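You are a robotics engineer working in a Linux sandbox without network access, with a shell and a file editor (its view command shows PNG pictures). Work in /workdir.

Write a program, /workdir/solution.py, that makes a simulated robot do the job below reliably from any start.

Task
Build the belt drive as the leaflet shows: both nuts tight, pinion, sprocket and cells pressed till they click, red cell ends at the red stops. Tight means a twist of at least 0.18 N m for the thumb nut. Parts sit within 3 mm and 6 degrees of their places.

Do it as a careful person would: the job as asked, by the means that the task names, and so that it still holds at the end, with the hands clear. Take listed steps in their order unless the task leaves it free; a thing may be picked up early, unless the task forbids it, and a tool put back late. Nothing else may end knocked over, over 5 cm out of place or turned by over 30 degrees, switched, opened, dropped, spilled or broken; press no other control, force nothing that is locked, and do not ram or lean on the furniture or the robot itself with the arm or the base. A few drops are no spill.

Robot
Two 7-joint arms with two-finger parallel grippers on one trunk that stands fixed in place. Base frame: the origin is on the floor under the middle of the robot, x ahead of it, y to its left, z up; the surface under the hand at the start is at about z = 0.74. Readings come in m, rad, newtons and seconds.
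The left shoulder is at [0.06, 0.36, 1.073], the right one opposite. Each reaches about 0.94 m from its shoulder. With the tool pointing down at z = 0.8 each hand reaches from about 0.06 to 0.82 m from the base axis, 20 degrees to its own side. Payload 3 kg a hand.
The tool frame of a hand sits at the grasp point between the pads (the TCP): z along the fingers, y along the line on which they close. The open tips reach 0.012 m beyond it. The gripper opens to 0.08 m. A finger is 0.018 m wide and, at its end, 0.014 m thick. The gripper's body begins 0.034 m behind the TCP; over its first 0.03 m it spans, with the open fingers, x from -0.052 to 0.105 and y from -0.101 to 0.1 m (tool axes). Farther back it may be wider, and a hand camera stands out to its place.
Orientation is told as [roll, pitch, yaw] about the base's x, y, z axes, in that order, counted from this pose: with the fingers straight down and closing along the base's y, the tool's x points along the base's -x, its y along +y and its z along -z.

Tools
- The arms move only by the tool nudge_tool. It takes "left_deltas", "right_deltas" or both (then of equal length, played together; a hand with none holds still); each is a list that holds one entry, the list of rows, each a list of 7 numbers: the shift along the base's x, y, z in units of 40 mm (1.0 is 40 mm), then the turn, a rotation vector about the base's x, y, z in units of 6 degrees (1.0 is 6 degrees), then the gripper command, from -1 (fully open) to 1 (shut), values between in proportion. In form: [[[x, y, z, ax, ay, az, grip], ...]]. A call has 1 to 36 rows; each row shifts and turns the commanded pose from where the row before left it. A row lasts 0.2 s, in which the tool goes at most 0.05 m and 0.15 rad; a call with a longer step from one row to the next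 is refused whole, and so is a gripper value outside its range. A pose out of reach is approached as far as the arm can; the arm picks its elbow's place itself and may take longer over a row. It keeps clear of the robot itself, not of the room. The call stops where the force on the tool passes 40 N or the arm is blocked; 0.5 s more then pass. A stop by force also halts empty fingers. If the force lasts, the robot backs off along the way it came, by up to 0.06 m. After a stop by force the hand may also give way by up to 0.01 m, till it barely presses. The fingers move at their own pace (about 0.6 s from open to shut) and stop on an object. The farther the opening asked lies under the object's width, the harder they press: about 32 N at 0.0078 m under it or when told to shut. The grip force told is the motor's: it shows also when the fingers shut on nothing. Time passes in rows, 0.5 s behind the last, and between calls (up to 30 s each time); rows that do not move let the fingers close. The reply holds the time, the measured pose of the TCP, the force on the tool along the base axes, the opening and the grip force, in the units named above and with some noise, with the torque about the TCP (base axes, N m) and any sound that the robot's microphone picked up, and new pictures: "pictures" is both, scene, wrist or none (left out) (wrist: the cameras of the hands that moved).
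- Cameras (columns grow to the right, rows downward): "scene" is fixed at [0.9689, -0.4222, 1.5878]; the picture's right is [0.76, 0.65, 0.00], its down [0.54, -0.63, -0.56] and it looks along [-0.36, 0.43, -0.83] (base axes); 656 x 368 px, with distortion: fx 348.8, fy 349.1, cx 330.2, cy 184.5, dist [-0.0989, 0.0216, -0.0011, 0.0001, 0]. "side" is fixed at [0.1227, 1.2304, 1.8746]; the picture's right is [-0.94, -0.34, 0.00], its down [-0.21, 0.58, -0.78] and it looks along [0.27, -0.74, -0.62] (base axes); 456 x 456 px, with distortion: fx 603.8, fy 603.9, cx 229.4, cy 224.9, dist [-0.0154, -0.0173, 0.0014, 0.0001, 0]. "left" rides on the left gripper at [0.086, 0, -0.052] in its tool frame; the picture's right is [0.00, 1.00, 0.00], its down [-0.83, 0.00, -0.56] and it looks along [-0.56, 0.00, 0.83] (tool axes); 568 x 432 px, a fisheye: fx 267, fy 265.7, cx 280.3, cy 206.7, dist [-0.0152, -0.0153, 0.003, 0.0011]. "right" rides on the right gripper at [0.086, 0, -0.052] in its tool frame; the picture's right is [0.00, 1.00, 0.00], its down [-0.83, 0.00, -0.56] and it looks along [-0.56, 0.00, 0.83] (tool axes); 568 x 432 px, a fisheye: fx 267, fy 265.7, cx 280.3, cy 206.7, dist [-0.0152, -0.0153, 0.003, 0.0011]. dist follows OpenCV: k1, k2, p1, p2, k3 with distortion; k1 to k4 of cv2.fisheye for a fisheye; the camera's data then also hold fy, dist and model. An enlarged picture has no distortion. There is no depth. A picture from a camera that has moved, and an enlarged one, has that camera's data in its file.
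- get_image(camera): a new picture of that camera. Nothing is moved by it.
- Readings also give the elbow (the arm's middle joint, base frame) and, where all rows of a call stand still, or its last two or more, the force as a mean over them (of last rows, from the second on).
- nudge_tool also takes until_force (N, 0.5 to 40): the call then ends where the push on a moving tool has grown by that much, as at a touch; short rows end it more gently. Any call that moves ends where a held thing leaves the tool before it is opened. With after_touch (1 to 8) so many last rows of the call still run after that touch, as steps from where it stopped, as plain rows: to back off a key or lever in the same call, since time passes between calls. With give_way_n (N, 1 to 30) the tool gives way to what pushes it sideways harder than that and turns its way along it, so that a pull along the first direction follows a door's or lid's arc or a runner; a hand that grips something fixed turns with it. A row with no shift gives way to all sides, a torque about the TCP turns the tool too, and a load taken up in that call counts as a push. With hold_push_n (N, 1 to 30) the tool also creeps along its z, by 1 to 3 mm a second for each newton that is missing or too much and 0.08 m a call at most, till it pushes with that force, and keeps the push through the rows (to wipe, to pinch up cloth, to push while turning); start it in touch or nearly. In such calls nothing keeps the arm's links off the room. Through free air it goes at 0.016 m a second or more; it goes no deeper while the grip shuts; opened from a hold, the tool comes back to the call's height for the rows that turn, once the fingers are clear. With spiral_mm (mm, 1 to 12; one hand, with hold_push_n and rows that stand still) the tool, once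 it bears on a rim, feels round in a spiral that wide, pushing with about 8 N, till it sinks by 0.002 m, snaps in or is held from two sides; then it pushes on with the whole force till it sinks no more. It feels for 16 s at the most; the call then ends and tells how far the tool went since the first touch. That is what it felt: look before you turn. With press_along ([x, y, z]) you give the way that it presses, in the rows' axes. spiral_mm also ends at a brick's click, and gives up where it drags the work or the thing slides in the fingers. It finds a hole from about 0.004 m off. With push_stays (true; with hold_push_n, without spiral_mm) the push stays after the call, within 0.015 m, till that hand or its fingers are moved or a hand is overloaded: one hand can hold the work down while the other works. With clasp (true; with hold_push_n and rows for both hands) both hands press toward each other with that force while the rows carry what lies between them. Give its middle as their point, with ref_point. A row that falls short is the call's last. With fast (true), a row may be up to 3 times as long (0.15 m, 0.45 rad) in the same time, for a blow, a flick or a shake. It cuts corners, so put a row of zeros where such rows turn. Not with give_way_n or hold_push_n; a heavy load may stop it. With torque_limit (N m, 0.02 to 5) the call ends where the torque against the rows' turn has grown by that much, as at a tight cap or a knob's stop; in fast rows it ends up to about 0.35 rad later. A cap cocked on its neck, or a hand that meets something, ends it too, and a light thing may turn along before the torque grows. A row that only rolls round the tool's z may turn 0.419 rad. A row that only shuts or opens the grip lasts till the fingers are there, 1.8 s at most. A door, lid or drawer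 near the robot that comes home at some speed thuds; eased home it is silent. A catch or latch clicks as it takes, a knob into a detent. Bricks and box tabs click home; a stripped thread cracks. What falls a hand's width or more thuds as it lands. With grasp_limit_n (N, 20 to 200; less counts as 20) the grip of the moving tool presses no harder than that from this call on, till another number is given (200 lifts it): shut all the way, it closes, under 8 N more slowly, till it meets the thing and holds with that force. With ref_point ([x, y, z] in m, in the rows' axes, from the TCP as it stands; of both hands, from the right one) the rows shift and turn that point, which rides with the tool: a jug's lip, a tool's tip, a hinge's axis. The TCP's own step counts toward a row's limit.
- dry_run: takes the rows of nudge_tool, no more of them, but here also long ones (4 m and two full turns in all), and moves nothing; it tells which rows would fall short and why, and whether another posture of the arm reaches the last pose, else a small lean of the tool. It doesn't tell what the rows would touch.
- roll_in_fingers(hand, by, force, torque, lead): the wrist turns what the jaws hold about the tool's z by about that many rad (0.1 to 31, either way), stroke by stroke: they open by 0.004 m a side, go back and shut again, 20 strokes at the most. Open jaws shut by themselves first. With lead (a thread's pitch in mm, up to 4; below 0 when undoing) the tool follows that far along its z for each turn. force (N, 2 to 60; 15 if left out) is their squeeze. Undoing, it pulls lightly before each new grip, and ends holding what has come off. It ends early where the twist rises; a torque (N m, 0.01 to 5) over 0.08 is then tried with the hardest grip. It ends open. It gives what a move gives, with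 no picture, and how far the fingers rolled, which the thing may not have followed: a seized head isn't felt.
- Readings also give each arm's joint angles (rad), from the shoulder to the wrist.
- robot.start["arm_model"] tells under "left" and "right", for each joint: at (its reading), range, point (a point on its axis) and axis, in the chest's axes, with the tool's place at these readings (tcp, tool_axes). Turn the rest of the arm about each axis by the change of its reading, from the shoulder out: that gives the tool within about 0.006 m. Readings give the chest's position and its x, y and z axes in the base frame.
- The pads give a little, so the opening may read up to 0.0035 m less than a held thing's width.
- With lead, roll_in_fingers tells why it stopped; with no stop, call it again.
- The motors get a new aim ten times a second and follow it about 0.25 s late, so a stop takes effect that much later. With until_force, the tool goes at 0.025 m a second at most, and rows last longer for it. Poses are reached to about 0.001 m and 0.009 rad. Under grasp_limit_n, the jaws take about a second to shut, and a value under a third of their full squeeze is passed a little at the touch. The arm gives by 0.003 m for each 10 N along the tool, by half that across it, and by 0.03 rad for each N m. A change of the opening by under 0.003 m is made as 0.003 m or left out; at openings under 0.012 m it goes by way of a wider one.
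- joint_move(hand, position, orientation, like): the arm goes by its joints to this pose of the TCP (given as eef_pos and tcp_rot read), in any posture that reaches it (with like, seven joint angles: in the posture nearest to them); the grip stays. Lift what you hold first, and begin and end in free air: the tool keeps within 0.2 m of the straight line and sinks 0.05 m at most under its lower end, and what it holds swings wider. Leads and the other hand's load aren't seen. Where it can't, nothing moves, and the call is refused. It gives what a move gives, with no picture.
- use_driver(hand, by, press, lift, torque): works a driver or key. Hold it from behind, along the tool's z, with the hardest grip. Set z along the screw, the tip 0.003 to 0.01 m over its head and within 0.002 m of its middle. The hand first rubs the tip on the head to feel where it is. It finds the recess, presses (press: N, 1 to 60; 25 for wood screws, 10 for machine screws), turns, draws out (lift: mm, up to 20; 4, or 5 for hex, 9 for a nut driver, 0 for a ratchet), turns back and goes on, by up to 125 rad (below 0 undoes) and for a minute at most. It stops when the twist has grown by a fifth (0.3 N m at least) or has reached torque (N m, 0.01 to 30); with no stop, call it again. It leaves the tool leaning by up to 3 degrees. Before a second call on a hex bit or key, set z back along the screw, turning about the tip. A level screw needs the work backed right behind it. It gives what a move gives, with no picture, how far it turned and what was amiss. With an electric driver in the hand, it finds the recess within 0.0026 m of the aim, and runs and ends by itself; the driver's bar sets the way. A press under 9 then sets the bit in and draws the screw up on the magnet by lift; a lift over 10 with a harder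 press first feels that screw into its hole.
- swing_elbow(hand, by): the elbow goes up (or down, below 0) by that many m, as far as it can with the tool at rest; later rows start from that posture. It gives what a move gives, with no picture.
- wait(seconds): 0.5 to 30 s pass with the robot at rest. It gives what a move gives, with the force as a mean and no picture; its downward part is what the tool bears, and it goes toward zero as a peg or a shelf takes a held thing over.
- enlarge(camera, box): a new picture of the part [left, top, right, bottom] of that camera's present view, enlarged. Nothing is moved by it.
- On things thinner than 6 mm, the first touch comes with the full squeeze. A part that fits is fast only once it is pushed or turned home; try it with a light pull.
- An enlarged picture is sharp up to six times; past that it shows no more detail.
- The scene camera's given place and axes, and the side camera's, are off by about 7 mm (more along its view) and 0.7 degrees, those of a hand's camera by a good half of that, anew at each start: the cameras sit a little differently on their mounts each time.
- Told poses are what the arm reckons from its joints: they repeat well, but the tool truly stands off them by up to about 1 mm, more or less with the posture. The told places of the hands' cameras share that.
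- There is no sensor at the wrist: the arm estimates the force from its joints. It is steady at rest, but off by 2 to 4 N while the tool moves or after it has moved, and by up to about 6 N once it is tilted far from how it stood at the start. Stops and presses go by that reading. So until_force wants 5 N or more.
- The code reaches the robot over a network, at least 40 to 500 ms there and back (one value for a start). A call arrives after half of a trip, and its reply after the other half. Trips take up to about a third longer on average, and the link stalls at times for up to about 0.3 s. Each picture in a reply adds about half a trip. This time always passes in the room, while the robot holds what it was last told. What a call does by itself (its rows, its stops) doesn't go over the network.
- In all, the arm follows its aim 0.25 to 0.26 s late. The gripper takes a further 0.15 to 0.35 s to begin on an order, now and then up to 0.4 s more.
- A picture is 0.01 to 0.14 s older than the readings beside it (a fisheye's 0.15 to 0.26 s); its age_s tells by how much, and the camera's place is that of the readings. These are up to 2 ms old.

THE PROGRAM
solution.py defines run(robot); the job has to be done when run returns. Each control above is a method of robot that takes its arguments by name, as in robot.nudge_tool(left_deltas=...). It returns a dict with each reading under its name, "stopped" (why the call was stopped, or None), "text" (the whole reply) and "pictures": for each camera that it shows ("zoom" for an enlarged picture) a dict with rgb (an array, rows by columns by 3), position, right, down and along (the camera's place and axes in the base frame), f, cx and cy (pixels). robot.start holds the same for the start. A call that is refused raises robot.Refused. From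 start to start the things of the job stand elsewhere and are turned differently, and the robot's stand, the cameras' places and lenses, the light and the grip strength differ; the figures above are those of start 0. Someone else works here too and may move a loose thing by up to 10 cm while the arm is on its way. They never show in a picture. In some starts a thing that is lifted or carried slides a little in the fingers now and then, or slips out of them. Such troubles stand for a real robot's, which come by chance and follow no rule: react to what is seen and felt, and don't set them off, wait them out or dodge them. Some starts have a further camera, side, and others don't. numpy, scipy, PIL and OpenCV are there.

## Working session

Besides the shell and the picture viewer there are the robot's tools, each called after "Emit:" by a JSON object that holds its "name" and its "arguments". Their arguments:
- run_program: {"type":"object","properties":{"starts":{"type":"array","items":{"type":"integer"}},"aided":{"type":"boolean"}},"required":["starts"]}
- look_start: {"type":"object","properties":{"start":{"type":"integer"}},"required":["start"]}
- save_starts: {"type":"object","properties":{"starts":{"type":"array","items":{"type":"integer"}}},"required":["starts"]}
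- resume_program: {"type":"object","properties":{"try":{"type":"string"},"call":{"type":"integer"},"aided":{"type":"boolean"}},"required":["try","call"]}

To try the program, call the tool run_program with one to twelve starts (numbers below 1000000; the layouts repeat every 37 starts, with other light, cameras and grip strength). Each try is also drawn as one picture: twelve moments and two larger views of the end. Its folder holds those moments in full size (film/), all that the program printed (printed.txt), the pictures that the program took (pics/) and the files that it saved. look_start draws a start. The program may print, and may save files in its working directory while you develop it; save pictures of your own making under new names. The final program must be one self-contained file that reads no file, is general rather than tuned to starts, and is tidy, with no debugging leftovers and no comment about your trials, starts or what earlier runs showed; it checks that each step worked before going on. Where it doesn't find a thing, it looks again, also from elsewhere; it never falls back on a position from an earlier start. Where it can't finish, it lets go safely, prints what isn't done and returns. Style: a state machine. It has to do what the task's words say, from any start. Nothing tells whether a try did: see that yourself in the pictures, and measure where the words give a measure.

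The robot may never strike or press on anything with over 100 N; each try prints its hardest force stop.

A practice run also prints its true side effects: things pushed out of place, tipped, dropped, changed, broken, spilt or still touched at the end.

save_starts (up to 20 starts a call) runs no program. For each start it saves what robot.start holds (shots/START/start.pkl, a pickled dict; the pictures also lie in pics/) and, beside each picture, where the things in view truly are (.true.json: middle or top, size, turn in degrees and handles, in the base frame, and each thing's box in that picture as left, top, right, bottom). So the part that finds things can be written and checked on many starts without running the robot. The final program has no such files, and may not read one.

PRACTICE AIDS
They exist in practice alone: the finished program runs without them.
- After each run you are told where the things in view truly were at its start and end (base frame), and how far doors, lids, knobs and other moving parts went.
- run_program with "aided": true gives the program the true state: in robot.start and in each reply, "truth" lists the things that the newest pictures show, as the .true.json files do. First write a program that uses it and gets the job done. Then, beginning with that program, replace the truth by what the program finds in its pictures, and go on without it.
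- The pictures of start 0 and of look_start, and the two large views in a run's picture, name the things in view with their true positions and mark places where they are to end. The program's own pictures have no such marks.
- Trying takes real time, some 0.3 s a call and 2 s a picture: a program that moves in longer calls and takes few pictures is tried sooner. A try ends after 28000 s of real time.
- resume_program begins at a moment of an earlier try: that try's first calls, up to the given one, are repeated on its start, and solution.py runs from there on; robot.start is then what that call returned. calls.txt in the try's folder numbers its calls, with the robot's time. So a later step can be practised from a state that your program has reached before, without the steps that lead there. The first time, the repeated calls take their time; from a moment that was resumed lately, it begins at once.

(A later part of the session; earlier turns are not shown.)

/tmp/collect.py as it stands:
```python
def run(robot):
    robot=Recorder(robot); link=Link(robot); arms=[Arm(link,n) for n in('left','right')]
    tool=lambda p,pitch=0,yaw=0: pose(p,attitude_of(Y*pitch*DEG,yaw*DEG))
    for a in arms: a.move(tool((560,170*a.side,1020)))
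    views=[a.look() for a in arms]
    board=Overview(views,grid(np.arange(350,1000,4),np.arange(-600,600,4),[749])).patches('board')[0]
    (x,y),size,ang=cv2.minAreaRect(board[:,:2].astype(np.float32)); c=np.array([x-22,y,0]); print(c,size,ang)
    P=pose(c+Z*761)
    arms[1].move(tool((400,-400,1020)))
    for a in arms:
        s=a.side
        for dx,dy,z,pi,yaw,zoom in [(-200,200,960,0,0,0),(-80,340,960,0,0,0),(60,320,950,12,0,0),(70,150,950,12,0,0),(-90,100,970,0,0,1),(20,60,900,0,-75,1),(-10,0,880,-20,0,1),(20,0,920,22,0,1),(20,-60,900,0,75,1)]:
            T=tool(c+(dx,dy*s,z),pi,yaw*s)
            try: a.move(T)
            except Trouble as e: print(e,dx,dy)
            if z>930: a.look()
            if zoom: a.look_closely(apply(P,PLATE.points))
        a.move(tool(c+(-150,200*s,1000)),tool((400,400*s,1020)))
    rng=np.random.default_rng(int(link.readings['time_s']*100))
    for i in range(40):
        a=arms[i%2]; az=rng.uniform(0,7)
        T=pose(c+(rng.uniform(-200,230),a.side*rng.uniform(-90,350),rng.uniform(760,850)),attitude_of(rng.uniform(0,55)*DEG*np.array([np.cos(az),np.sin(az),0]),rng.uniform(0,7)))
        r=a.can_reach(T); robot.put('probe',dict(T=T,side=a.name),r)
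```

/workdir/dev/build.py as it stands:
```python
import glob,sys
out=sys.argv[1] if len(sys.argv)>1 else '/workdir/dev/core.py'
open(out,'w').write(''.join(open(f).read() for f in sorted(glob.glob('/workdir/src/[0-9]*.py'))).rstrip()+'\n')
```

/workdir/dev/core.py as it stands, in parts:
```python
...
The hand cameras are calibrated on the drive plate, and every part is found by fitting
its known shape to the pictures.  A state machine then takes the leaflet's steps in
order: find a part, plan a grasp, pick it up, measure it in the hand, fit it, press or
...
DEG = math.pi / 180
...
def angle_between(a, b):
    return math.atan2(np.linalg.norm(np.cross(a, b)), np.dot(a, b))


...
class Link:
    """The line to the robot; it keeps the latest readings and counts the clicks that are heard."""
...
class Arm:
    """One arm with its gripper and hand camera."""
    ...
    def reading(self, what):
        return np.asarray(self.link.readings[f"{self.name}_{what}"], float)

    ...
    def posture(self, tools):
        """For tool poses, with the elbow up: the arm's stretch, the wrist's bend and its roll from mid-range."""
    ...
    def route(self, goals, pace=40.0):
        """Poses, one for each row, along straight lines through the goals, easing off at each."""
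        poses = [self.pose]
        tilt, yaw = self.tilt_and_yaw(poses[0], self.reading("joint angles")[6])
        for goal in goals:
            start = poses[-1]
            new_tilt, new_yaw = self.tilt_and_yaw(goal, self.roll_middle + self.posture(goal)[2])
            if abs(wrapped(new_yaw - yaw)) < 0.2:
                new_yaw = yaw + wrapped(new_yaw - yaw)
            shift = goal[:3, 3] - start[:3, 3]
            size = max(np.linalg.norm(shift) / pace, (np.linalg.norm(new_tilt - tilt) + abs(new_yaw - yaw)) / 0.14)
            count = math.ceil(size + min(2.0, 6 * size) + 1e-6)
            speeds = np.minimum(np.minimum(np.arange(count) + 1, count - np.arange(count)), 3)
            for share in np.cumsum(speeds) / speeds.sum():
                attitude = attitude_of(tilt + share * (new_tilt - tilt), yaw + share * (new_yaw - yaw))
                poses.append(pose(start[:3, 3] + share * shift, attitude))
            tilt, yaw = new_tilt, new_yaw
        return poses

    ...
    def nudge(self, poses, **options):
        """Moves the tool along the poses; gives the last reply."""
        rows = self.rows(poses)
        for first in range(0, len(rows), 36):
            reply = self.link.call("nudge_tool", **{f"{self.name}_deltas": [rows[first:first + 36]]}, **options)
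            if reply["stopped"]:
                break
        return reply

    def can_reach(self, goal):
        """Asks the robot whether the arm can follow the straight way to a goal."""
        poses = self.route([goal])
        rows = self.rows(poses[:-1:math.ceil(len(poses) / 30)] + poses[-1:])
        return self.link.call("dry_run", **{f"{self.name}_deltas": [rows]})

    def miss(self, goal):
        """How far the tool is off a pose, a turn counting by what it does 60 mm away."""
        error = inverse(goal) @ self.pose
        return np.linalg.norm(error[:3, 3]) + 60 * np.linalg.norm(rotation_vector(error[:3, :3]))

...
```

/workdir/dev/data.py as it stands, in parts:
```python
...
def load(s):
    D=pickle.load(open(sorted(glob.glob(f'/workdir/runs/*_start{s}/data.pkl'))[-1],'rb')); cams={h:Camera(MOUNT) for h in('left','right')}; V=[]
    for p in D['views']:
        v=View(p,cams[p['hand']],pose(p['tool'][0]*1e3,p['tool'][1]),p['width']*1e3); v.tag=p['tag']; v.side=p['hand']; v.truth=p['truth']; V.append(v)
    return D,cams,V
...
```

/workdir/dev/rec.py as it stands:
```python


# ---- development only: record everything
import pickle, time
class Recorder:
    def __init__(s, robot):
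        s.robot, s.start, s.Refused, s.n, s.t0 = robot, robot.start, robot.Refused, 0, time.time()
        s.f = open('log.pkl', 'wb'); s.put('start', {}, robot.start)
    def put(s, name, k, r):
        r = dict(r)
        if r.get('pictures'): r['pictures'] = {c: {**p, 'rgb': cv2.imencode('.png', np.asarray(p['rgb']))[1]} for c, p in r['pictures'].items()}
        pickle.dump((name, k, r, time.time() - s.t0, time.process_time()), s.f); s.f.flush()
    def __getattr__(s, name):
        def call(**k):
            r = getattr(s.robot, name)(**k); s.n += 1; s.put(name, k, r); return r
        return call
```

```bash
cd /workdir/dev; cat > logs.py <<'E'
import pickle,glob,numpy as np,cv2
np.set_printoptions(precision=2,suppress=True,linewidth=200)
def folder(run):
    if isinstance(run,int): return sorted(glob.glob(f'/workdir/runs/*_start{run}/log.pkl'))[-1][:-8]
    return glob.glob(f'/workdir/runs/{run}*')[0]
def read(run):
    f=open(folder(run)+'/log.pkl','rb'); out=[]
    while True:
        try: out.append(pickle.load(f))
        except Exception: return out
def decoded(r):
    r=dict(r)
    if r.get('pictures'): r['pictures']={c:{**p,'rgb':cv2.imdecode(p['rgb'],1)} for c,p in r['pictures'].items()}
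    return r
E
python3 - <<'E'
from logs import *
from core import *
L=read(0); print(L[-1][3:],len(L))
class R: 
    start=decoded(L[0][2]); Refused=Exception
    def get_image(s,camera): return {'pictures':s.start['pictures'],'text':''}
link=Link(R()); A={n:Arm(link,n) for n in('left','right')}
first=True
for n,k,r,t,c in L:
    if n=='probe':
        if first: print({a:b for a,b in r.items() if a!='text'}); first=False
        st,b,ro=A[k['side']].posture(k['T']); print(k['side'][0],'st %.0f bend %.0f roll %.0f tilt %.0f'%(st,b/DEG,ro/DEG,angle_between(k['T'][:3,2],-Z)/DEG),r['text'][:230].replace('\n','|'))
for n,k,r,t,c in L:
    if n=='nudge_tool':
        link.readings.update(r); a=A['left' if 'left_deltas' in k else 'right']; st,b,ro=a.posture(a.pose); q=a.reading('joint angles')
        if a.side>0: print(len(k[a.name+'_deltas'][0]),r['time_s'],round(t),'%.0f %.2f %.2f'%(st,b,ro+a.roll_middle),q,a.reading('elbow'))
E
```

```text
(114.65240693092346, 2.302586852) 131
{'stopped': None, 'every row is in reach': '', 'pictures': {}}
l st 629 bend 66 roll -61 tilt 31 every row is in reach
r st 606 bend 32 roll 148 tilt 52 every row is in reach
l st 455 bend 26 roll -126 tilt 50 every row is in reach
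r st 686 bend 64 roll 172 tilt 6 every row is in reach
l st 705 bend 71 roll 71 tilt 16 every row is in reach
r st 773 bend 96 roll -13 tilt 24 right hand would fall short: row 16, 17, 18 (row 16: the arm is stretched; short by 0.015 m and 0.035 rad; no clear posture reaches the last pose from here; it does with the tool turned by [0.367, -0.367, -0.052] rad about the bas
l st 529 bend 61 roll 144 tilt 43 every row is in reach
r st 476 bend 20 roll 27 tilt 35 every row is in reach
l st 611 bend 17 roll 10 tilt 31 every row is in reach
r st 755 bend 107 roll -36 tilt 54 right hand would fall short: row 24, 25, 26 (row 24: the arm is stretched; short by 0.006 m and 0.035 rad; no clear posture reaches the last pose from here; it does with the tool turned by [0.332, -0.209, 0.349] rad about the base
l st 440 bend 20 roll -64 tilt 8 every row is in reach
r st 523 bend 46 roll 167 tilt 18 every row is in reach
l st 413 bend 42 roll 95 tilt 25 every row is in reach
r st 461 bend 47 roll -155 tilt 17 every row is in reach
l st 621 bend 16 roll 115 tilt 23 every row is in reach
r st 723 bend 78 roll -75 tilt 27 right hand would fall short: row 23 (row 23: the arm is stretched; short by 0.004 m and 0.017 rad; no clear posture reaches the last pose from here; it does with the tool turned by [0.349, -0.332, -0.227] rad about the base axes)
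l st 697 bend 8 roll 42 tilt 39 every row is in reach
r st 598 bend 54 roll 154 tilt 23 every row is in reach
l st 717 bend 91 roll 113 tilt 26 every row is in reach
r st 727 bend 74 roll 152 tilt 14 right hand would fall short: row 17 (row 17: the arm is stretched; short by 0.009 m and 0.017 rad; no clear posture reaches the last pose from here; it does with the tool turned by [0.367, -0.349, -0.122] rad about the base axes)
l st 939 bend 131 roll -34 tilt 55 left hand would fall short: row 15, 16, 17, 18, 19, 20, 21 (row 15: the arm is stretched; short by 0.029 m and 0.105 rad; no clear posture reaches the last pose from here)
r st 664 bend 85 roll 119 tilt 38 every row is in reach
l st 595 bend 34 roll 24 tilt 19 every row is in reach
r st 578 bend 38 roll -174 tilt 8 every row is in reach
l st 744 bend 80 roll 65 tilt 27 left hand would fall short: row 14, 15 (row 14: the arm is stretched; short by 0.012 m and 0.017 rad; no clear posture reaches the last pose from here; it does with the tool turned by [0.052, -0.471, -0.244] rad about the base axe
r st 645 bend 49 roll -137 tilt 37 every row is in reach
l st 739 bend 74 roll -98 tilt 0 left hand would fall short: row 21, 22 (row 21: the arm is stretched; short by 0.011 m and 0.052 rad; no clear posture reaches the last pose from here; it does with the tool turned by [-0.157, -0.506, 0.0] rad about the base axes)
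r st 502 bend 69 roll 89 tilt 50 every row is in reach
l st 559 bend 63 roll -26 tilt 24 every row is in reach
r st 532 bend 78 roll 172 tilt 47 every row is in reach
l st 810 bend 97 roll -135 tilt 23 left hand would fall short: row 24, 25, 26, 27, 28, 29 (row 24: the arm is stretched; short by 0.005 m and 0.017 rad; no clear posture reaches the last pose from here)
r st 487 bend 9 roll 70 tilt 17 every row is in reach
l st 708 bend 83 roll 148 tilt 24 every row is in reach
r st 554 bend 57 roll 31 tilt 19 every row is in reach
l st 536 bend 27 roll -113 tilt 45 every row is in reach
r st 448 bend 38 roll 97 tilt 17 every row is in reach
l st 533 bend 31 roll 92 tilt 1 every row is in reach
r st 649 bend 44 roll 85 tilt 24 every row is in reach
l st 715 bend 102 roll -176 tilt 40 left hand would fall short: row 18 (row 18: joint 7 at its end (1 is at the shoulder); short by 0.004 m and 0.035 rad; another posture of the arm reaches the last pose)
r st 610 bend 73 roll 69 tilt 32 every row is in reach
4 2.4 4 473 0.94 0.36 [ 0.23  0.02  0.13  2.19 -0.    0.94  0.37] [0.14 0.33 1.39]
6 10.8 14 338 0.73 0.28 [ 0.2  -0.23  0.08  2.65  0.03  0.72  0.26] [0.07 0.35 1.4 ]
7 13.4 19 440 0.78 -0.05 [ 0.04  0.06 -0.09  2.31  0.01  0.78 -0.06] [0.16 0.36 1.38]
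6 15.9 22 622 1.25 -0.00 [ 0.04  0.57 -0.07  1.52  0.03  1.25 -0.03] [0.3  0.35 1.29]
7 18.5 26 649 1.31 0.21 [0.22 0.67 0.01 1.36 0.04 1.31 0.22] [0.32 0.3  1.27]
7 21.1 29 474 0.84 0.40 [ 0.35  0.13  0.05  2.18 -0.01  0.83  0.41] [0.17 0.31 1.37]
12 25.2 35 581 0.86 -0.93 [ 0.21  0.57  0.21  1.73 -0.14  0.86 -0.84] [0.29 0.29 1.3 ]
14 29.3 38 524 0.38 0.90 [ 0.7   0.51 -0.21  2.   -0.22  0.35  0.74] [0.24 0.23 1.31]
8 32.1 42 683 1.53 0.38 [0.41 0.86 0.03 1.1  0.13 1.52 0.39] [0.33 0.24 1.22]
15 36.4 47 634 0.97 1.86 [ 0.75  0.74 -0.27  1.45  0.22  0.98  1.74] [0.27 0.19 1.25]
19 41.4 52 297 0.96 -0.12 [ 0.3  -0.64 -0.43  2.77 -0.3   0.99  0.12] [-0.05  0.43  1.37]
```

```bash
cd /workdir; python3 - <<'E'
s=open('/tmp/collect.py').read()
s=s[:s.index('    rng=')].replace("; print(c,size,ang)","")
open('/tmp/collect.py','w').write(s)
s=open('src/50_arm.py').read()
a=s.index('    def can_reach'); b=s.index('    def miss')
open('src/50_arm.py','w').write(s[:a]+s[b:])
E
python3 dev/build.py; cat dev/core.py dev/rec.py /tmp/collect.py > solution.py
```

```text
(no output)
```

Emit:
{"name": "run_program", "arguments": {"starts": [5,9,15,17,23,24,28,29,30,35]}}

```text
start 5: the program ran to its end; ended at 64 s after 49 calls; force stops 0; side effects: none; picture: runs/017_start5/film.png
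truly, at the start (base frame, m): can motor middle [0.494, 0.112, 0.762], turned 142.0 degrees; white bush middle [0.516, 0.329, 0.753], turned 104.0 degrees; white gear middle [0.671, -0.271, 0.757], turned 59.0 degrees; yellow bush middle [0.741, 0.175, 0.766], turned -178.0 degrees; yellow gear middle [0.671, -0.099, 0.761], turned -5.0 degrees; blue bush middle [0.662, 0.247, 0.77], turned -90.0 degrees; blue gear middle [0.512, -0.105, 0.762], turned 125.0 degrees; gear bridge middle [0.78, 0.043, 0.761], turned -90.0 degrees; motor pinion middle [0.595, 0.268, 0.762], turned -90.0 degrees; thumb nut middle [0.834, 0.149, 0.752], turned 99.0 degrees; thumb nut middle [0.833, 0.26, 0.751], turned 75.0 degrees; chain sprocket middle [0.595, -0.212, 0.764], turned -90.0 degrees; cell middle [0.848, -0.174, 0.747], turned -136.0 degrees; cell middle [0.714, -0.188, 0.756], turned 126.0 degrees; blue t-shirt middle [0.782, -0.437, 0.775], its own corners (two of the hem, then the upper outer ends) [[0.705, -0.444, 0.745], [0.777, -0.435, 0.745], [0.833, -0.538, 0.745], [0.728, -0.362, 0.745]], the middle of its top edge [0.868, -0.461, 0.749], 20% lying open; drive plate middle [0.658, 0.043, 0.792], turned -90.0 degrees
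truly, at the end (base frame, m): can motor middle [0.494, 0.112, 0.762], turned 142.0 degrees; white bush middle [0.516, 0.329, 0.753], turned 104.0 degrees; white gear middle [0.671, -0.271, 0.757], turned 59.0 degrees; yellow bush middle [0.741, 0.175, 0.766], turned -178.0 degrees; yellow gear middle [0.671, -0.099, 0.761], turned -5.0 degrees; blue bush middle [0.662, 0.247, 0.77], turned -90.0 degrees; blue gear middle [0.512, -0.105, 0.762], turned 125.0 degrees; gear bridge middle [0.78, 0.043, 0.761], turned -90.0 degrees; motor pinion middle [0.595, 0.268, 0.762], turned -90.0 degrees; thumb nut middle [0.834, 0.149, 0.752], turned 99.0 degrees; thumb nut middle [0.833, 0.26, 0.751], turned 75.0 degrees; chain sprocket middle [0.595, -0.212, 0.764], turned -90.0 degrees; cell middle [0.848, -0.174, 0.747], turned -136.0 degrees; cell middle [0.714, -0.188, 0.756], turned 126.0 degrees

start 9: the program ran to its end; ended at 67 s after 50 calls; force stops 0; side effects: none; picture: runs/017_start9/film.png
truly, at the start (base frame, m): can motor middle [0.498, -0.047, 0.754], turned -92.0 degrees; white bush middle [0.793, 0.237, 0.762], turned -19.0 degrees; white gear middle [0.658, -0.339, 0.757], turned -107.0 degrees; yellow bush middle [0.715, 0.143, 0.766], turned -72.0 degrees; yellow gear middle [0.68, -0.227, 0.765], turned -90.0 degrees; blue bush middle [0.818, -0.088, 0.77], turned -86.0 degrees; blue gear middle [0.524, -0.203, 0.764], turned -83.0 degrees; gear bridge middle [0.78, -0.057, 0.761], turned -90.0 degrees; motor pinion middle [0.595, 0.168, 0.762], turned -90.0 degrees; thumb nut middle [0.754, 0.077, 0.756], turned -132.0 degrees; thumb nut middle [0.837, 0.136, 0.747], turned -78.0 degrees; chain sprocket middle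 [0.553, -0.327, 0.756], turned 154.0 degrees; cell middle [0.735, -0.203, 0.756], turned 65.0 degrees; cell middle [0.809, -0.383, 0.756], turned -14.0 degrees; drive plate middle [0.658, -0.057, 0.792], turned -90.0 degrees; belt drive work board middle [0.68, -0.057, 0.751], turned -90.0 degrees
truly, at the end (base frame, m): can motor middle [0.498, -0.047, 0.754], turned -92.0 degrees; white bush middle [0.793, 0.237, 0.762], turned -19.0 degrees; white gear middle [0.658, -0.339, 0.757], turned -107.0 degrees; yellow bush middle [0.715, 0.143, 0.766], turned -72.0 degrees; yellow gear middle [0.68, -0.227, 0.765], turned -90.0 degrees; blue bush middle [0.818, -0.088, 0.77], turned -86.0 degrees; blue gear middle [0.524, -0.203, 0.764], turned -83.0 degrees; gear bridge middle [0.78, -0.057, 0.761], turned -90.0 degrees; motor pinion middle [0.595, 0.168, 0.762], turned -90.0 degrees; thumb nut middle [0.754, 0.077, 0.756], turned -132.0 degrees; thumb nut middle [0.837, 0.136, 0.747], turned -78.0 degrees; chain sprocket middle [0.553, -0.327, 0.756], turned 154.0 degrees; cell middle [0.735, -0.203, 0.756], turned 65.0 degrees; cell middle [0.809, -0.383, 0.756], turned -14.0 degrees

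start 15: the program ran to its end; ended at 76 s after 47 calls; force stops 0; side effects: none; picture: runs/017_start15/film.png
truly, at the start (base frame, m): can motor middle [0.5, 0.18, 0.754], turned 92.0 degrees; white bush middle [0.659, 0.327, 0.762], turned 109.0 degrees; white gear middle [0.692, -0.313, 0.757], turned 12.0 degrees; yellow bush middle [0.795, 0.215, 0.766], turned -63.0 degrees; yellow gear middle [0.805, -0.18, 0.757], turned -1.0 degrees; blue bush middle [0.738, 0.183, 0.77], turned -52.0 degrees; blue gear middle [0.803, -0.26, 0.766], turned 178.0 degrees; gear bridge middle [0.78, -0.007, 0.761], turned -90.0 degrees; motor pinion middle [0.595, 0.218, 0.762], turned -90.0 degrees; thumb nut middle [0.699, 0.129, 0.756], turned -88.0 degrees; thumb nut middle [0.773, 0.176, 0.756], turned -180.0 degrees; chain sprocket middle [0.53, -0.268, 0.755], turned 28.0 degrees; cell middle [0.664, -0.205, 0.756], turned -27.0 degrees; cell middle [0.764, -0.345, 0.756], turned -16.0 degrees; drive plate middle [0.658, -0.007, 0.792], turned -90.0 degrees; belt drive work board middle [0.68, -0.007, 0.751], turned -90.0 degrees
truly, at the end (base frame, m): can motor middle [0.5, 0.18, 0.754], turned 92.0 degrees; white bush middle [0.659, 0.327, 0.762], turned 109.0 degrees; white gear middle [0.692, -0.313, 0.757], turned 12.0 degrees; yellow bush middle [0.795, 0.215, 0.766], turned -63.0 degrees; yellow gear middle [0.805, -0.18, 0.757], turned -1.0 degrees; blue bush middle [0.738, 0.183, 0.77], turned -52.0 degrees; blue gear middle [0.803, -0.26, 0.766], turned 178.0 degrees; gear bridge middle [0.78, -0.007, 0.761], turned -90.0 degrees; motor pinion middle [0.595, 0.218, 0.762], turned -90.0 degrees; thumb nut middle [0.699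, 0.129, 0.756], turned -88.0 degrees; thumb nut middle [0.773, 0.176, 0.756], turned -180.0 degrees; chain sprocket middle [0.53, -0.268, 0.755], turned 28.0 degrees; cell middle [0.664, -0.205, 0.756], turned -27.0 degrees; cell middle [0.764, -0.345, 0.756], turned -16.0 degrees

start 17: the program ran to its end; ended at 78 s after 50 calls; force stops 0; side effects: none; picture: runs/017_start17/film.png
truly, at the start (base frame, m): can motor middle [0.54, -0.029, 0.771], turned 58.0 degrees; white bush middle [0.521, 0.3, 0.746], turned -111.0 degrees; white gear middle [0.692, -0.237, 0.761], turned 127.0 degrees; yellow bush middle [0.78, 0.252, 0.766], turned 172.0 degrees; yellow gear middle [0.712, -0.12, 0.761], turned -176.0 degrees; blue bush middle [0.844, 0.153, 0.761], turned -99.0 degrees; blue gear middle [0.554, -0.137, 0.766], turned 20.0 degrees; gear bridge middle [0.78, 0.043, 0.761], turned -90.0 degrees; motor pinion middle [0.595, 0.268, 0.762], turned -90.0 degrees; thumb nut middle [0.757, 0.207, 0.756], turned 167.0 degrees; thumb nut middle [0.73, 0.268, 0.756], turned -90.0 degrees; chain sprocket middle [0.579, -0.253, 0.756], turned -144.0 degrees; cell middle [0.793, -0.18, 0.756], turned 79.0 degrees; cell middle [0.809, -0.255, 0.756], turned 134.0 degrees; blue t-shirt middle [0.783, -0.437, 0.775], its own corners (two of the hem, then the upper outer ends) [[0.705, -0.444, 0.745], [0.777, -0.434, 0.745], [0.834, -0.538, 0.745], [0.729, -0.361, 0.745]], the middle of its top edge [0.868, -0.461, 0.749], 20% lying open; drive plate middle [0.658, 0.043, 0.792], turned -90.0 degrees
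truly, at the end (base frame, m): can motor middle [0.54, -0.029, 0.771], turned 58.0 degrees; white bush middle [0.521, 0.3, 0.746], turned -111.0 degrees; white gear middle [0.692, -0.237, 0.761], turned 127.0 degrees; yellow bush middle [0.78, 0.252, 0.766], turned 172.0 degrees; yellow gear middle [0.712, -0.12, 0.761], turned -176.0 degrees; blue bush middle [0.844, 0.153, 0.761], turned -99.0 degrees; blue gear middle [0.554, -0.137, 0.766], turned 20.0 degrees; gear bridge middle [0.78, 0.043, 0.761], turned -90.0 degrees; motor pinion middle [0.595, 0.268, 0.762], turned -90.0 degrees; thumb nut middle [0.757, 0.207, 0.756], turned 167.0 degrees; thumb nut middle [0.73, 0.268, 0.756], turned -90.0 degrees; chain sprocket middle [0.579, -0.253, 0.756], turned -144.0 degrees; cell middle [0.793, -0.18, 0.756], turned 79.0 degrees; cell middle [0.809, -0.255, 0.756], turned 134.0 degrees

start 23: the program ran to its end; ended at 66 s after 47 calls; force stops 0; side effects: none; picture: runs/017_start23/film.png
truly, at the start (base frame, m): can motor middle [0.569, 0.095, 0.771], turned -93.0 degrees; white bush middle [0.584, 0.312, 0.762], turned 131.0 degrees; white gear middle [0.594, -0.154, 0.762], turned -4.0 degrees; yellow bush middle [0.692, 0.257, 0.766], turned -42.0 degrees; yellow gear middle [0.813, -0.151, 0.757], turned 16.0 degrees; blue bush middle [0.846, 0.133, 0.751], turned 83.0 degrees; blue gear middle [0.522, -0.173, 0.763], turned -4.0 degrees; gear bridge middle [0.78, 0.043, 0.761], turned -90.0 degrees; motor pinion middle [0.595, 0.268, 0.762], turned -90.0 degrees; thumb nut middle [0.695, 0.198, 0.756], turned -26.0 degrees; thumb nut middle [0.807, 0.242, 0.756], turned 65.0 degrees; chain sprocket middle [0.562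, -0.305, 0.754], turned 119.0 degrees; cell middle [0.731, -0.122, 0.756], turned -85.0 degrees; cell middle [0.798, -0.237, 0.756], turned 174.0 degrees; drive plate middle [0.658, 0.043, 0.792], turned -90.0 degrees; belt drive work board middle [0.68, 0.043, 0.751], turned -90.0 degrees
truly, at the end (base frame, m): can motor middle [0.569, 0.095, 0.771], turned -93.0 degrees; white bush middle [0.584, 0.312, 0.762], turned 131.0 degrees; white gear middle [0.594, -0.154, 0.762], turned -4.0 degrees; yellow bush middle [0.692, 0.257, 0.766], turned -42.0 degrees; yellow gear middle [0.813, -0.151, 0.757], turned 16.0 degrees; blue bush middle [0.846, 0.133, 0.751], turned 83.0 degrees; blue gear middle [0.522, -0.173, 0.763], turned -4.0 degrees; gear bridge middle [0.78, 0.043, 0.761], turned -90.0 degrees; motor pinion middle [0.595, 0.268, 0.762], turned -90.0 degrees; thumb nut middle [0.695, 0.198, 0.756], turned -26.0 degrees; thumb nut middle [0.807, 0.242, 0.756], turned 65.0 degrees; chain sprocket middle [0.562, -0.305, 0.754], turned 119.0 degrees; cell middle [0.731, -0.122, 0.756], turned -85.0 degrees; cell middle [0.798, -0.237, 0.756], turned 174.0 degrees

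start 24: the program ran to its end; ended at 87 s after 52 calls; force stops 0; side effects: none; picture: runs/017_start24/film.png
truly, at the start (base frame, m): can motor middle [0.546, -0.075, 0.771], turned -86.0 degrees; white bush middle [0.736, 0.246, 0.762], turned -2.0 degrees; white gear middle [0.516, -0.272, 0.753], turned -33.0 degrees; yellow bush middle [0.703, 0.078, 0.766], turned -161.0 degrees; yellow gear middle [0.684, -0.276, 0.757], turned -118.0 degrees; blue bush middle [0.763, 0.091, 0.77], turned -118.0 degrees; blue gear middle [0.595, -0.227, 0.774], turned -90.0 degrees; gear bridge middle [0.78, -0.057, 0.761], turned -90.0 degrees; motor pinion middle [0.595, 0.168, 0.762], turned -90.0 degrees; thumb nut middle [0.843, 0.043, 0.747], turned -179.0 degrees; thumb nut middle [0.714, 0.137, 0.756], turned 90.0 degrees; chain sprocket middle [0.595, -0.312, 0.764], turned -90.0 degrees; cell middle [0.808, -0.243, 0.756], turned -149.0 degrees; cell middle [0.864, -0.388, 0.747], turned -113.0 degrees; drive plate middle [0.658, -0.057, 0.792], turned -90.0 degrees; belt drive work board middle [0.68, -0.057, 0.751], turned -90.0 degrees
truly, at the end (base frame, m): can motor middle [0.546, -0.075, 0.771], turned -86.0 degrees; white bush middle [0.736, 0.246, 0.762], turned -2.0 degrees; white gear middle [0.516, -0.272, 0.753], turned -33.0 degrees; yellow bush middle [0.703, 0.078, 0.766], turned -161.0 degrees; yellow gear middle [0.684, -0.276, 0.757], turned -118.0 degrees; blue bush middle [0.763, 0.091, 0.77], turned -118.0 degrees; blue gear middle [0.595, -0.227, 0.774], turned -90.0 degrees; gear bridge middle [0.78, -0.057, 0.761], turned -90.0 degrees; motor pinion middle [0.595, 0.168, 0.762], turned -90.0 degrees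; thumb nut middle [0.843, 0.043, 0.747], turned -179.0 degrees; thumb nut middle [0.714, 0.137, 0.756], turned 90.0 degrees; chain sprocket middle [0.595, -0.312, 0.764], turned -90.0 degrees; cell middle [0.808, -0.243, 0.756], turned -149.0 degrees; cell middle [0.864, -0.388, 0.747], turned -113.0 degrees
the left arm did not reach its goal 20 0

start 28: the program ran to its end; ended at 62 s after 47 calls; force stops 0; side effects: none; picture: runs/017_start28/film.png
truly, at the start (base frame, m): can motor middle [0.485, 0.173, 0.762], turned -62.0 degrees; white bush middle [0.699, 0.308, 0.762], turned -26.0 degrees; white gear middle [0.52, -0.107, 0.753], turned -149.0 degrees; yellow bush middle [0.697, 0.198, 0.766], turned 163.0 degrees; yellow gear middle [0.713, -0.101, 0.757], turned 103.0 degrees; blue bush middle [0.846, 0.227, 0.746], turned -94.0 degrees; blue gear middle [0.643, -0.226, 0.766], turned -70.0 degrees; gear bridge middle [0.78, 0.043, 0.761], turned -90.0 degrees; motor pinion middle [0.595, 0.268, 0.762], turned -90.0 degrees; thumb nut middle [0.73, 0.208, 0.756], turned -90.0 degrees; thumb nut middle [0.721, 0.254, 0.756], turned 120.0 degrees; chain sprocket middle [0.557, -0.278, 0.756], turned -174.0 degrees; cell middle [0.855, -0.148, 0.747], turned 109.0 degrees; cell middle [0.711, -0.242, 0.756], turned 98.0 degrees; drive plate middle [0.658, 0.043, 0.792], turned -90.0 degrees; belt drive work board middle [0.68, 0.043, 0.751], turned -90.0 degrees
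truly, at the end (base frame, m): can motor middle [0.485, 0.173, 0.762], turned -62.0 degrees; white bush middle [0.699, 0.308, 0.762], turned -26.0 degrees; white gear middle [0.52, -0.107, 0.753], turned -149.0 degrees; yellow bush middle [0.697, 0.198, 0.766], turned 163.0 degrees; yellow gear middle [0.713, -0.101, 0.757], turned 103.0 degrees; blue bush middle [0.846, 0.227, 0.746], turned -94.0 degrees; blue gear middle [0.643, -0.226, 0.766], turned -70.0 degrees; gear bridge middle [0.78, 0.043, 0.761], turned -90.0 degrees; motor pinion middle [0.595, 0.268, 0.762], turned -90.0 degrees; thumb nut middle [0.73, 0.208, 0.756], turned -90.0 degrees; thumb nut middle [0.721, 0.254, 0.756], turned 120.0 degrees; chain sprocket middle [0.557, -0.278, 0.756], turned -174.0 degrees; cell middle [0.855, -0.148, 0.747], turned 109.0 degrees; cell middle [0.711, -0.242, 0.756], turned 98.0 degrees

start 29: the program ran to its end; ended at 79 s after 56 calls; force stops 0; side effects: none; picture: runs/017_start29/film.png
truly, at the start (base frame, m): can motor middle [0.542, 0.172, 0.754], turned 91.0 degrees; white bush middle [0.772, 0.452, 0.753], turned 21.0 degrees; white gear middle [0.694, -0.149, 0.757], turned 162.0 degrees; yellow bush middle [0.742, 0.241, 0.766], turned -70.0 degrees; yellow gear middle [0.706, -0.065, 0.762], turned -129.0 degrees; blue bush middle [0.777, 0.223, 0.77], turned -131.0 degrees; blue gear middle [0.565, -0.05, 0.762], turned 87.0 degrees; gear bridge middle [0.83, 0.093, 0.761], turned -90.0 degrees; motor pinion middle [0.645, 0.318, 0.762], turned -90.0 degrees; thumb nut middle [0.768, 0.284, 0.756], turned 94.0 degrees; thumb nut middle [0.848, 0.313, 0.756], turned -113.0 degrees; chain sprocket middle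 [0.577, -0.203, 0.754], turned -142.0 degrees; cell middle [0.86, -0.11, 0.756], turned 15.0 degrees; cell middle [0.795, -0.242, 0.756], turned 173.0 degrees; drive plate middle [0.708, 0.093, 0.792], turned -90.0 degrees; belt drive work board middle [0.73, 0.093, 0.751], turned -90.0 degrees
truly, at the end (base frame, m): can motor middle [0.542, 0.172, 0.754], turned 91.0 degrees; white bush middle [0.772, 0.452, 0.753], turned 21.0 degrees; white gear middle [0.694, -0.149, 0.757], turned 162.0 degrees; yellow bush middle [0.742, 0.241, 0.766], turned -70.0 degrees; yellow gear middle [0.706, -0.065, 0.762], turned -129.0 degrees; blue bush middle [0.777, 0.223, 0.77], turned -131.0 degrees; blue gear middle [0.565, -0.05, 0.762], turned 87.0 degrees; gear bridge middle [0.83, 0.093, 0.761], turned -90.0 degrees; motor pinion middle [0.645, 0.318, 0.762], turned -90.0 degrees; thumb nut middle [0.768, 0.284, 0.756], turned 94.0 degrees; thumb nut middle [0.848, 0.313, 0.756], turned -113.0 degrees; chain sprocket middle [0.577, -0.203, 0.754], turned -142.0 degrees; cell middle [0.86, -0.11, 0.756], turned 15.0 degrees; cell middle [0.795, -0.242, 0.756], turned 173.0 degrees
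the right arm did not reach its goal 70 150
the right arm did not reach its goal 20 0
the right arm did not reach its goal 20 -60

start 30: the program ran to its end; ended at 77 s after 51 calls; force stops 0; side effects: none; picture: runs/017_start30/film.png
truly, at the start (base frame, m): can motor middle [0.543, -0.135, 0.771], turned -70.0 degrees; white bush middle [0.552, 0.247, 0.762], turned 11.0 degrees; white gear middle [0.807, -0.302, 0.757], turned 53.0 degrees; yellow bush middle [0.706, 0.098, 0.766], turned -77.0 degrees; yellow gear middle [0.695, -0.258, 0.757], turned -2.0 degrees; blue bush middle [0.849, 0.106, 0.746], turned -90.0 degrees; blue gear middle [0.512, -0.209, 0.762], turned 11.0 degrees; gear bridge middle [0.78, -0.057, 0.761], turned -90.0 degrees; motor pinion middle [0.595, 0.168, 0.762], turned -90.0 degrees; thumb nut middle [0.784, 0.093, 0.756], turned -167.0 degrees; thumb nut middle [0.73, 0.168, 0.756], turned -90.0 degrees; chain sprocket middle [0.568, -0.321, 0.756], turned 35.0 degrees; cell middle [0.755, -0.227, 0.762], turned -90.0 degrees; cell middle [0.751, -0.376, 0.756], turned -47.0 degrees; drive plate middle [0.658, -0.057, 0.792], turned -90.0 degrees; belt drive work board middle [0.68, -0.057, 0.751], turned -90.0 degrees
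truly, at the end (base frame, m): can motor middle [0.543, -0.135, 0.771], turned -70.0 degrees; white bush middle [0.552, 0.247, 0.762], turned 11.0 degrees; white gear middle [0.807, -0.302, 0.757], turned 53.0 degrees; yellow bush middle [0.706, 0.098, 0.766], turned -77.0 degrees; yellow gear middle [0.695, -0.258, 0.757], turned -2.0 degrees; blue bush middle [0.849, 0.106, 0.746], turned -90.0 degrees; blue gear middle [0.512, -0.209, 0.762], turned 11.0 degrees; gear bridge middle [0.78, -0.057, 0.761], turned -90.0 degrees; motor pinion middle [0.595, 0.168, 0.762], turned -90.0 degrees; thumb nut middle [0.784, 0.093, 0.756], turned -167.0 degrees; thumb nut middle [0.73, 0.168, 0.756], turned -90.0 degrees; chain sprocket middle [0.568, -0.321, 0.756], turned 35.0 degrees; cell middle [0.755, -0.227, 0.762], turned -90.0 degrees; cell middle [0.751, -0.376, 0.756], turned -47.0 degrees
the left arm did not reach its goal 20 0

start 35: the program ran to its end; ended at 67 s after 49 calls; force stops 0; side effects: none; picture: runs/017_start35/film.png
truly, at the start (base frame, m): can motor middle [0.658, 0.181, 0.771], turned -55.0 degrees; white bush middle [0.537, 0.322, 0.762], turned -70.0 degrees; white gear middle [0.656, -0.24, 0.757], turned 93.0 degrees; yellow bush middle [0.786, 0.269, 0.766], turned 120.0 degrees; yellow gear middle [0.656, -0.112, 0.761], turned 43.0 degrees; blue bush middle [0.822, 0.014, 0.77], turned 117.0 degrees; blue gear middle [0.555, -0.127, 0.766], turned 105.0 degrees; gear bridge middle [0.78, 0.043, 0.761], turned -90.0 degrees; motor pinion middle [0.595, 0.268, 0.762], turned -90.0 degrees; thumb nut middle [0.76, 0.204, 0.756], turned 3.0 degrees; thumb nut middle [0.7, 0.266, 0.756], turned -23.0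 degrees; chain sprocket middle [0.557, -0.305, 0.754], turned 144.0 degrees; cell middle [0.793, -0.157, 0.756], turned 73.0 degrees; cell middle [0.743, -0.278, 0.756], turned -20.0 degrees; drive plate middle [0.658, 0.043, 0.792], turned -90.0 degrees; belt drive work board middle [0.68, 0.043, 0.751], turned -90.0 degrees
truly, at the end (base frame, m): can motor middle [0.658, 0.181, 0.771], turned -55.0 degrees; white bush middle [0.537, 0.322, 0.762], turned -70.0 degrees; white gear middle [0.656, -0.24, 0.757], turned 93.0 degrees; yellow bush middle [0.786, 0.269, 0.766], turned 120.0 degrees; yellow gear middle [0.656, -0.112, 0.761], turned 43.0 degrees; blue bush middle [0.822, 0.014, 0.77], turned 117.0 degrees; blue gear middle [0.555, -0.127, 0.766], turned 105.0 degrees; gear bridge middle [0.78, 0.043, 0.761], turned -90.0 degrees; motor pinion middle [0.595, 0.268, 0.762], turned -90.0 degrees; thumb nut middle [0.76, 0.204, 0.756], turned 3.0 degrees; thumb nut middle [0.7, 0.266, 0.756], turned -23.0 degrees; chain sprocket middle [0.557, -0.305, 0.754], turned 144.0 degrees; cell middle [0.793, -0.157, 0.756], turned 73.0 degrees; cell middle [0.743, -0.278, 0.756], turned -20.0 degrees
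```

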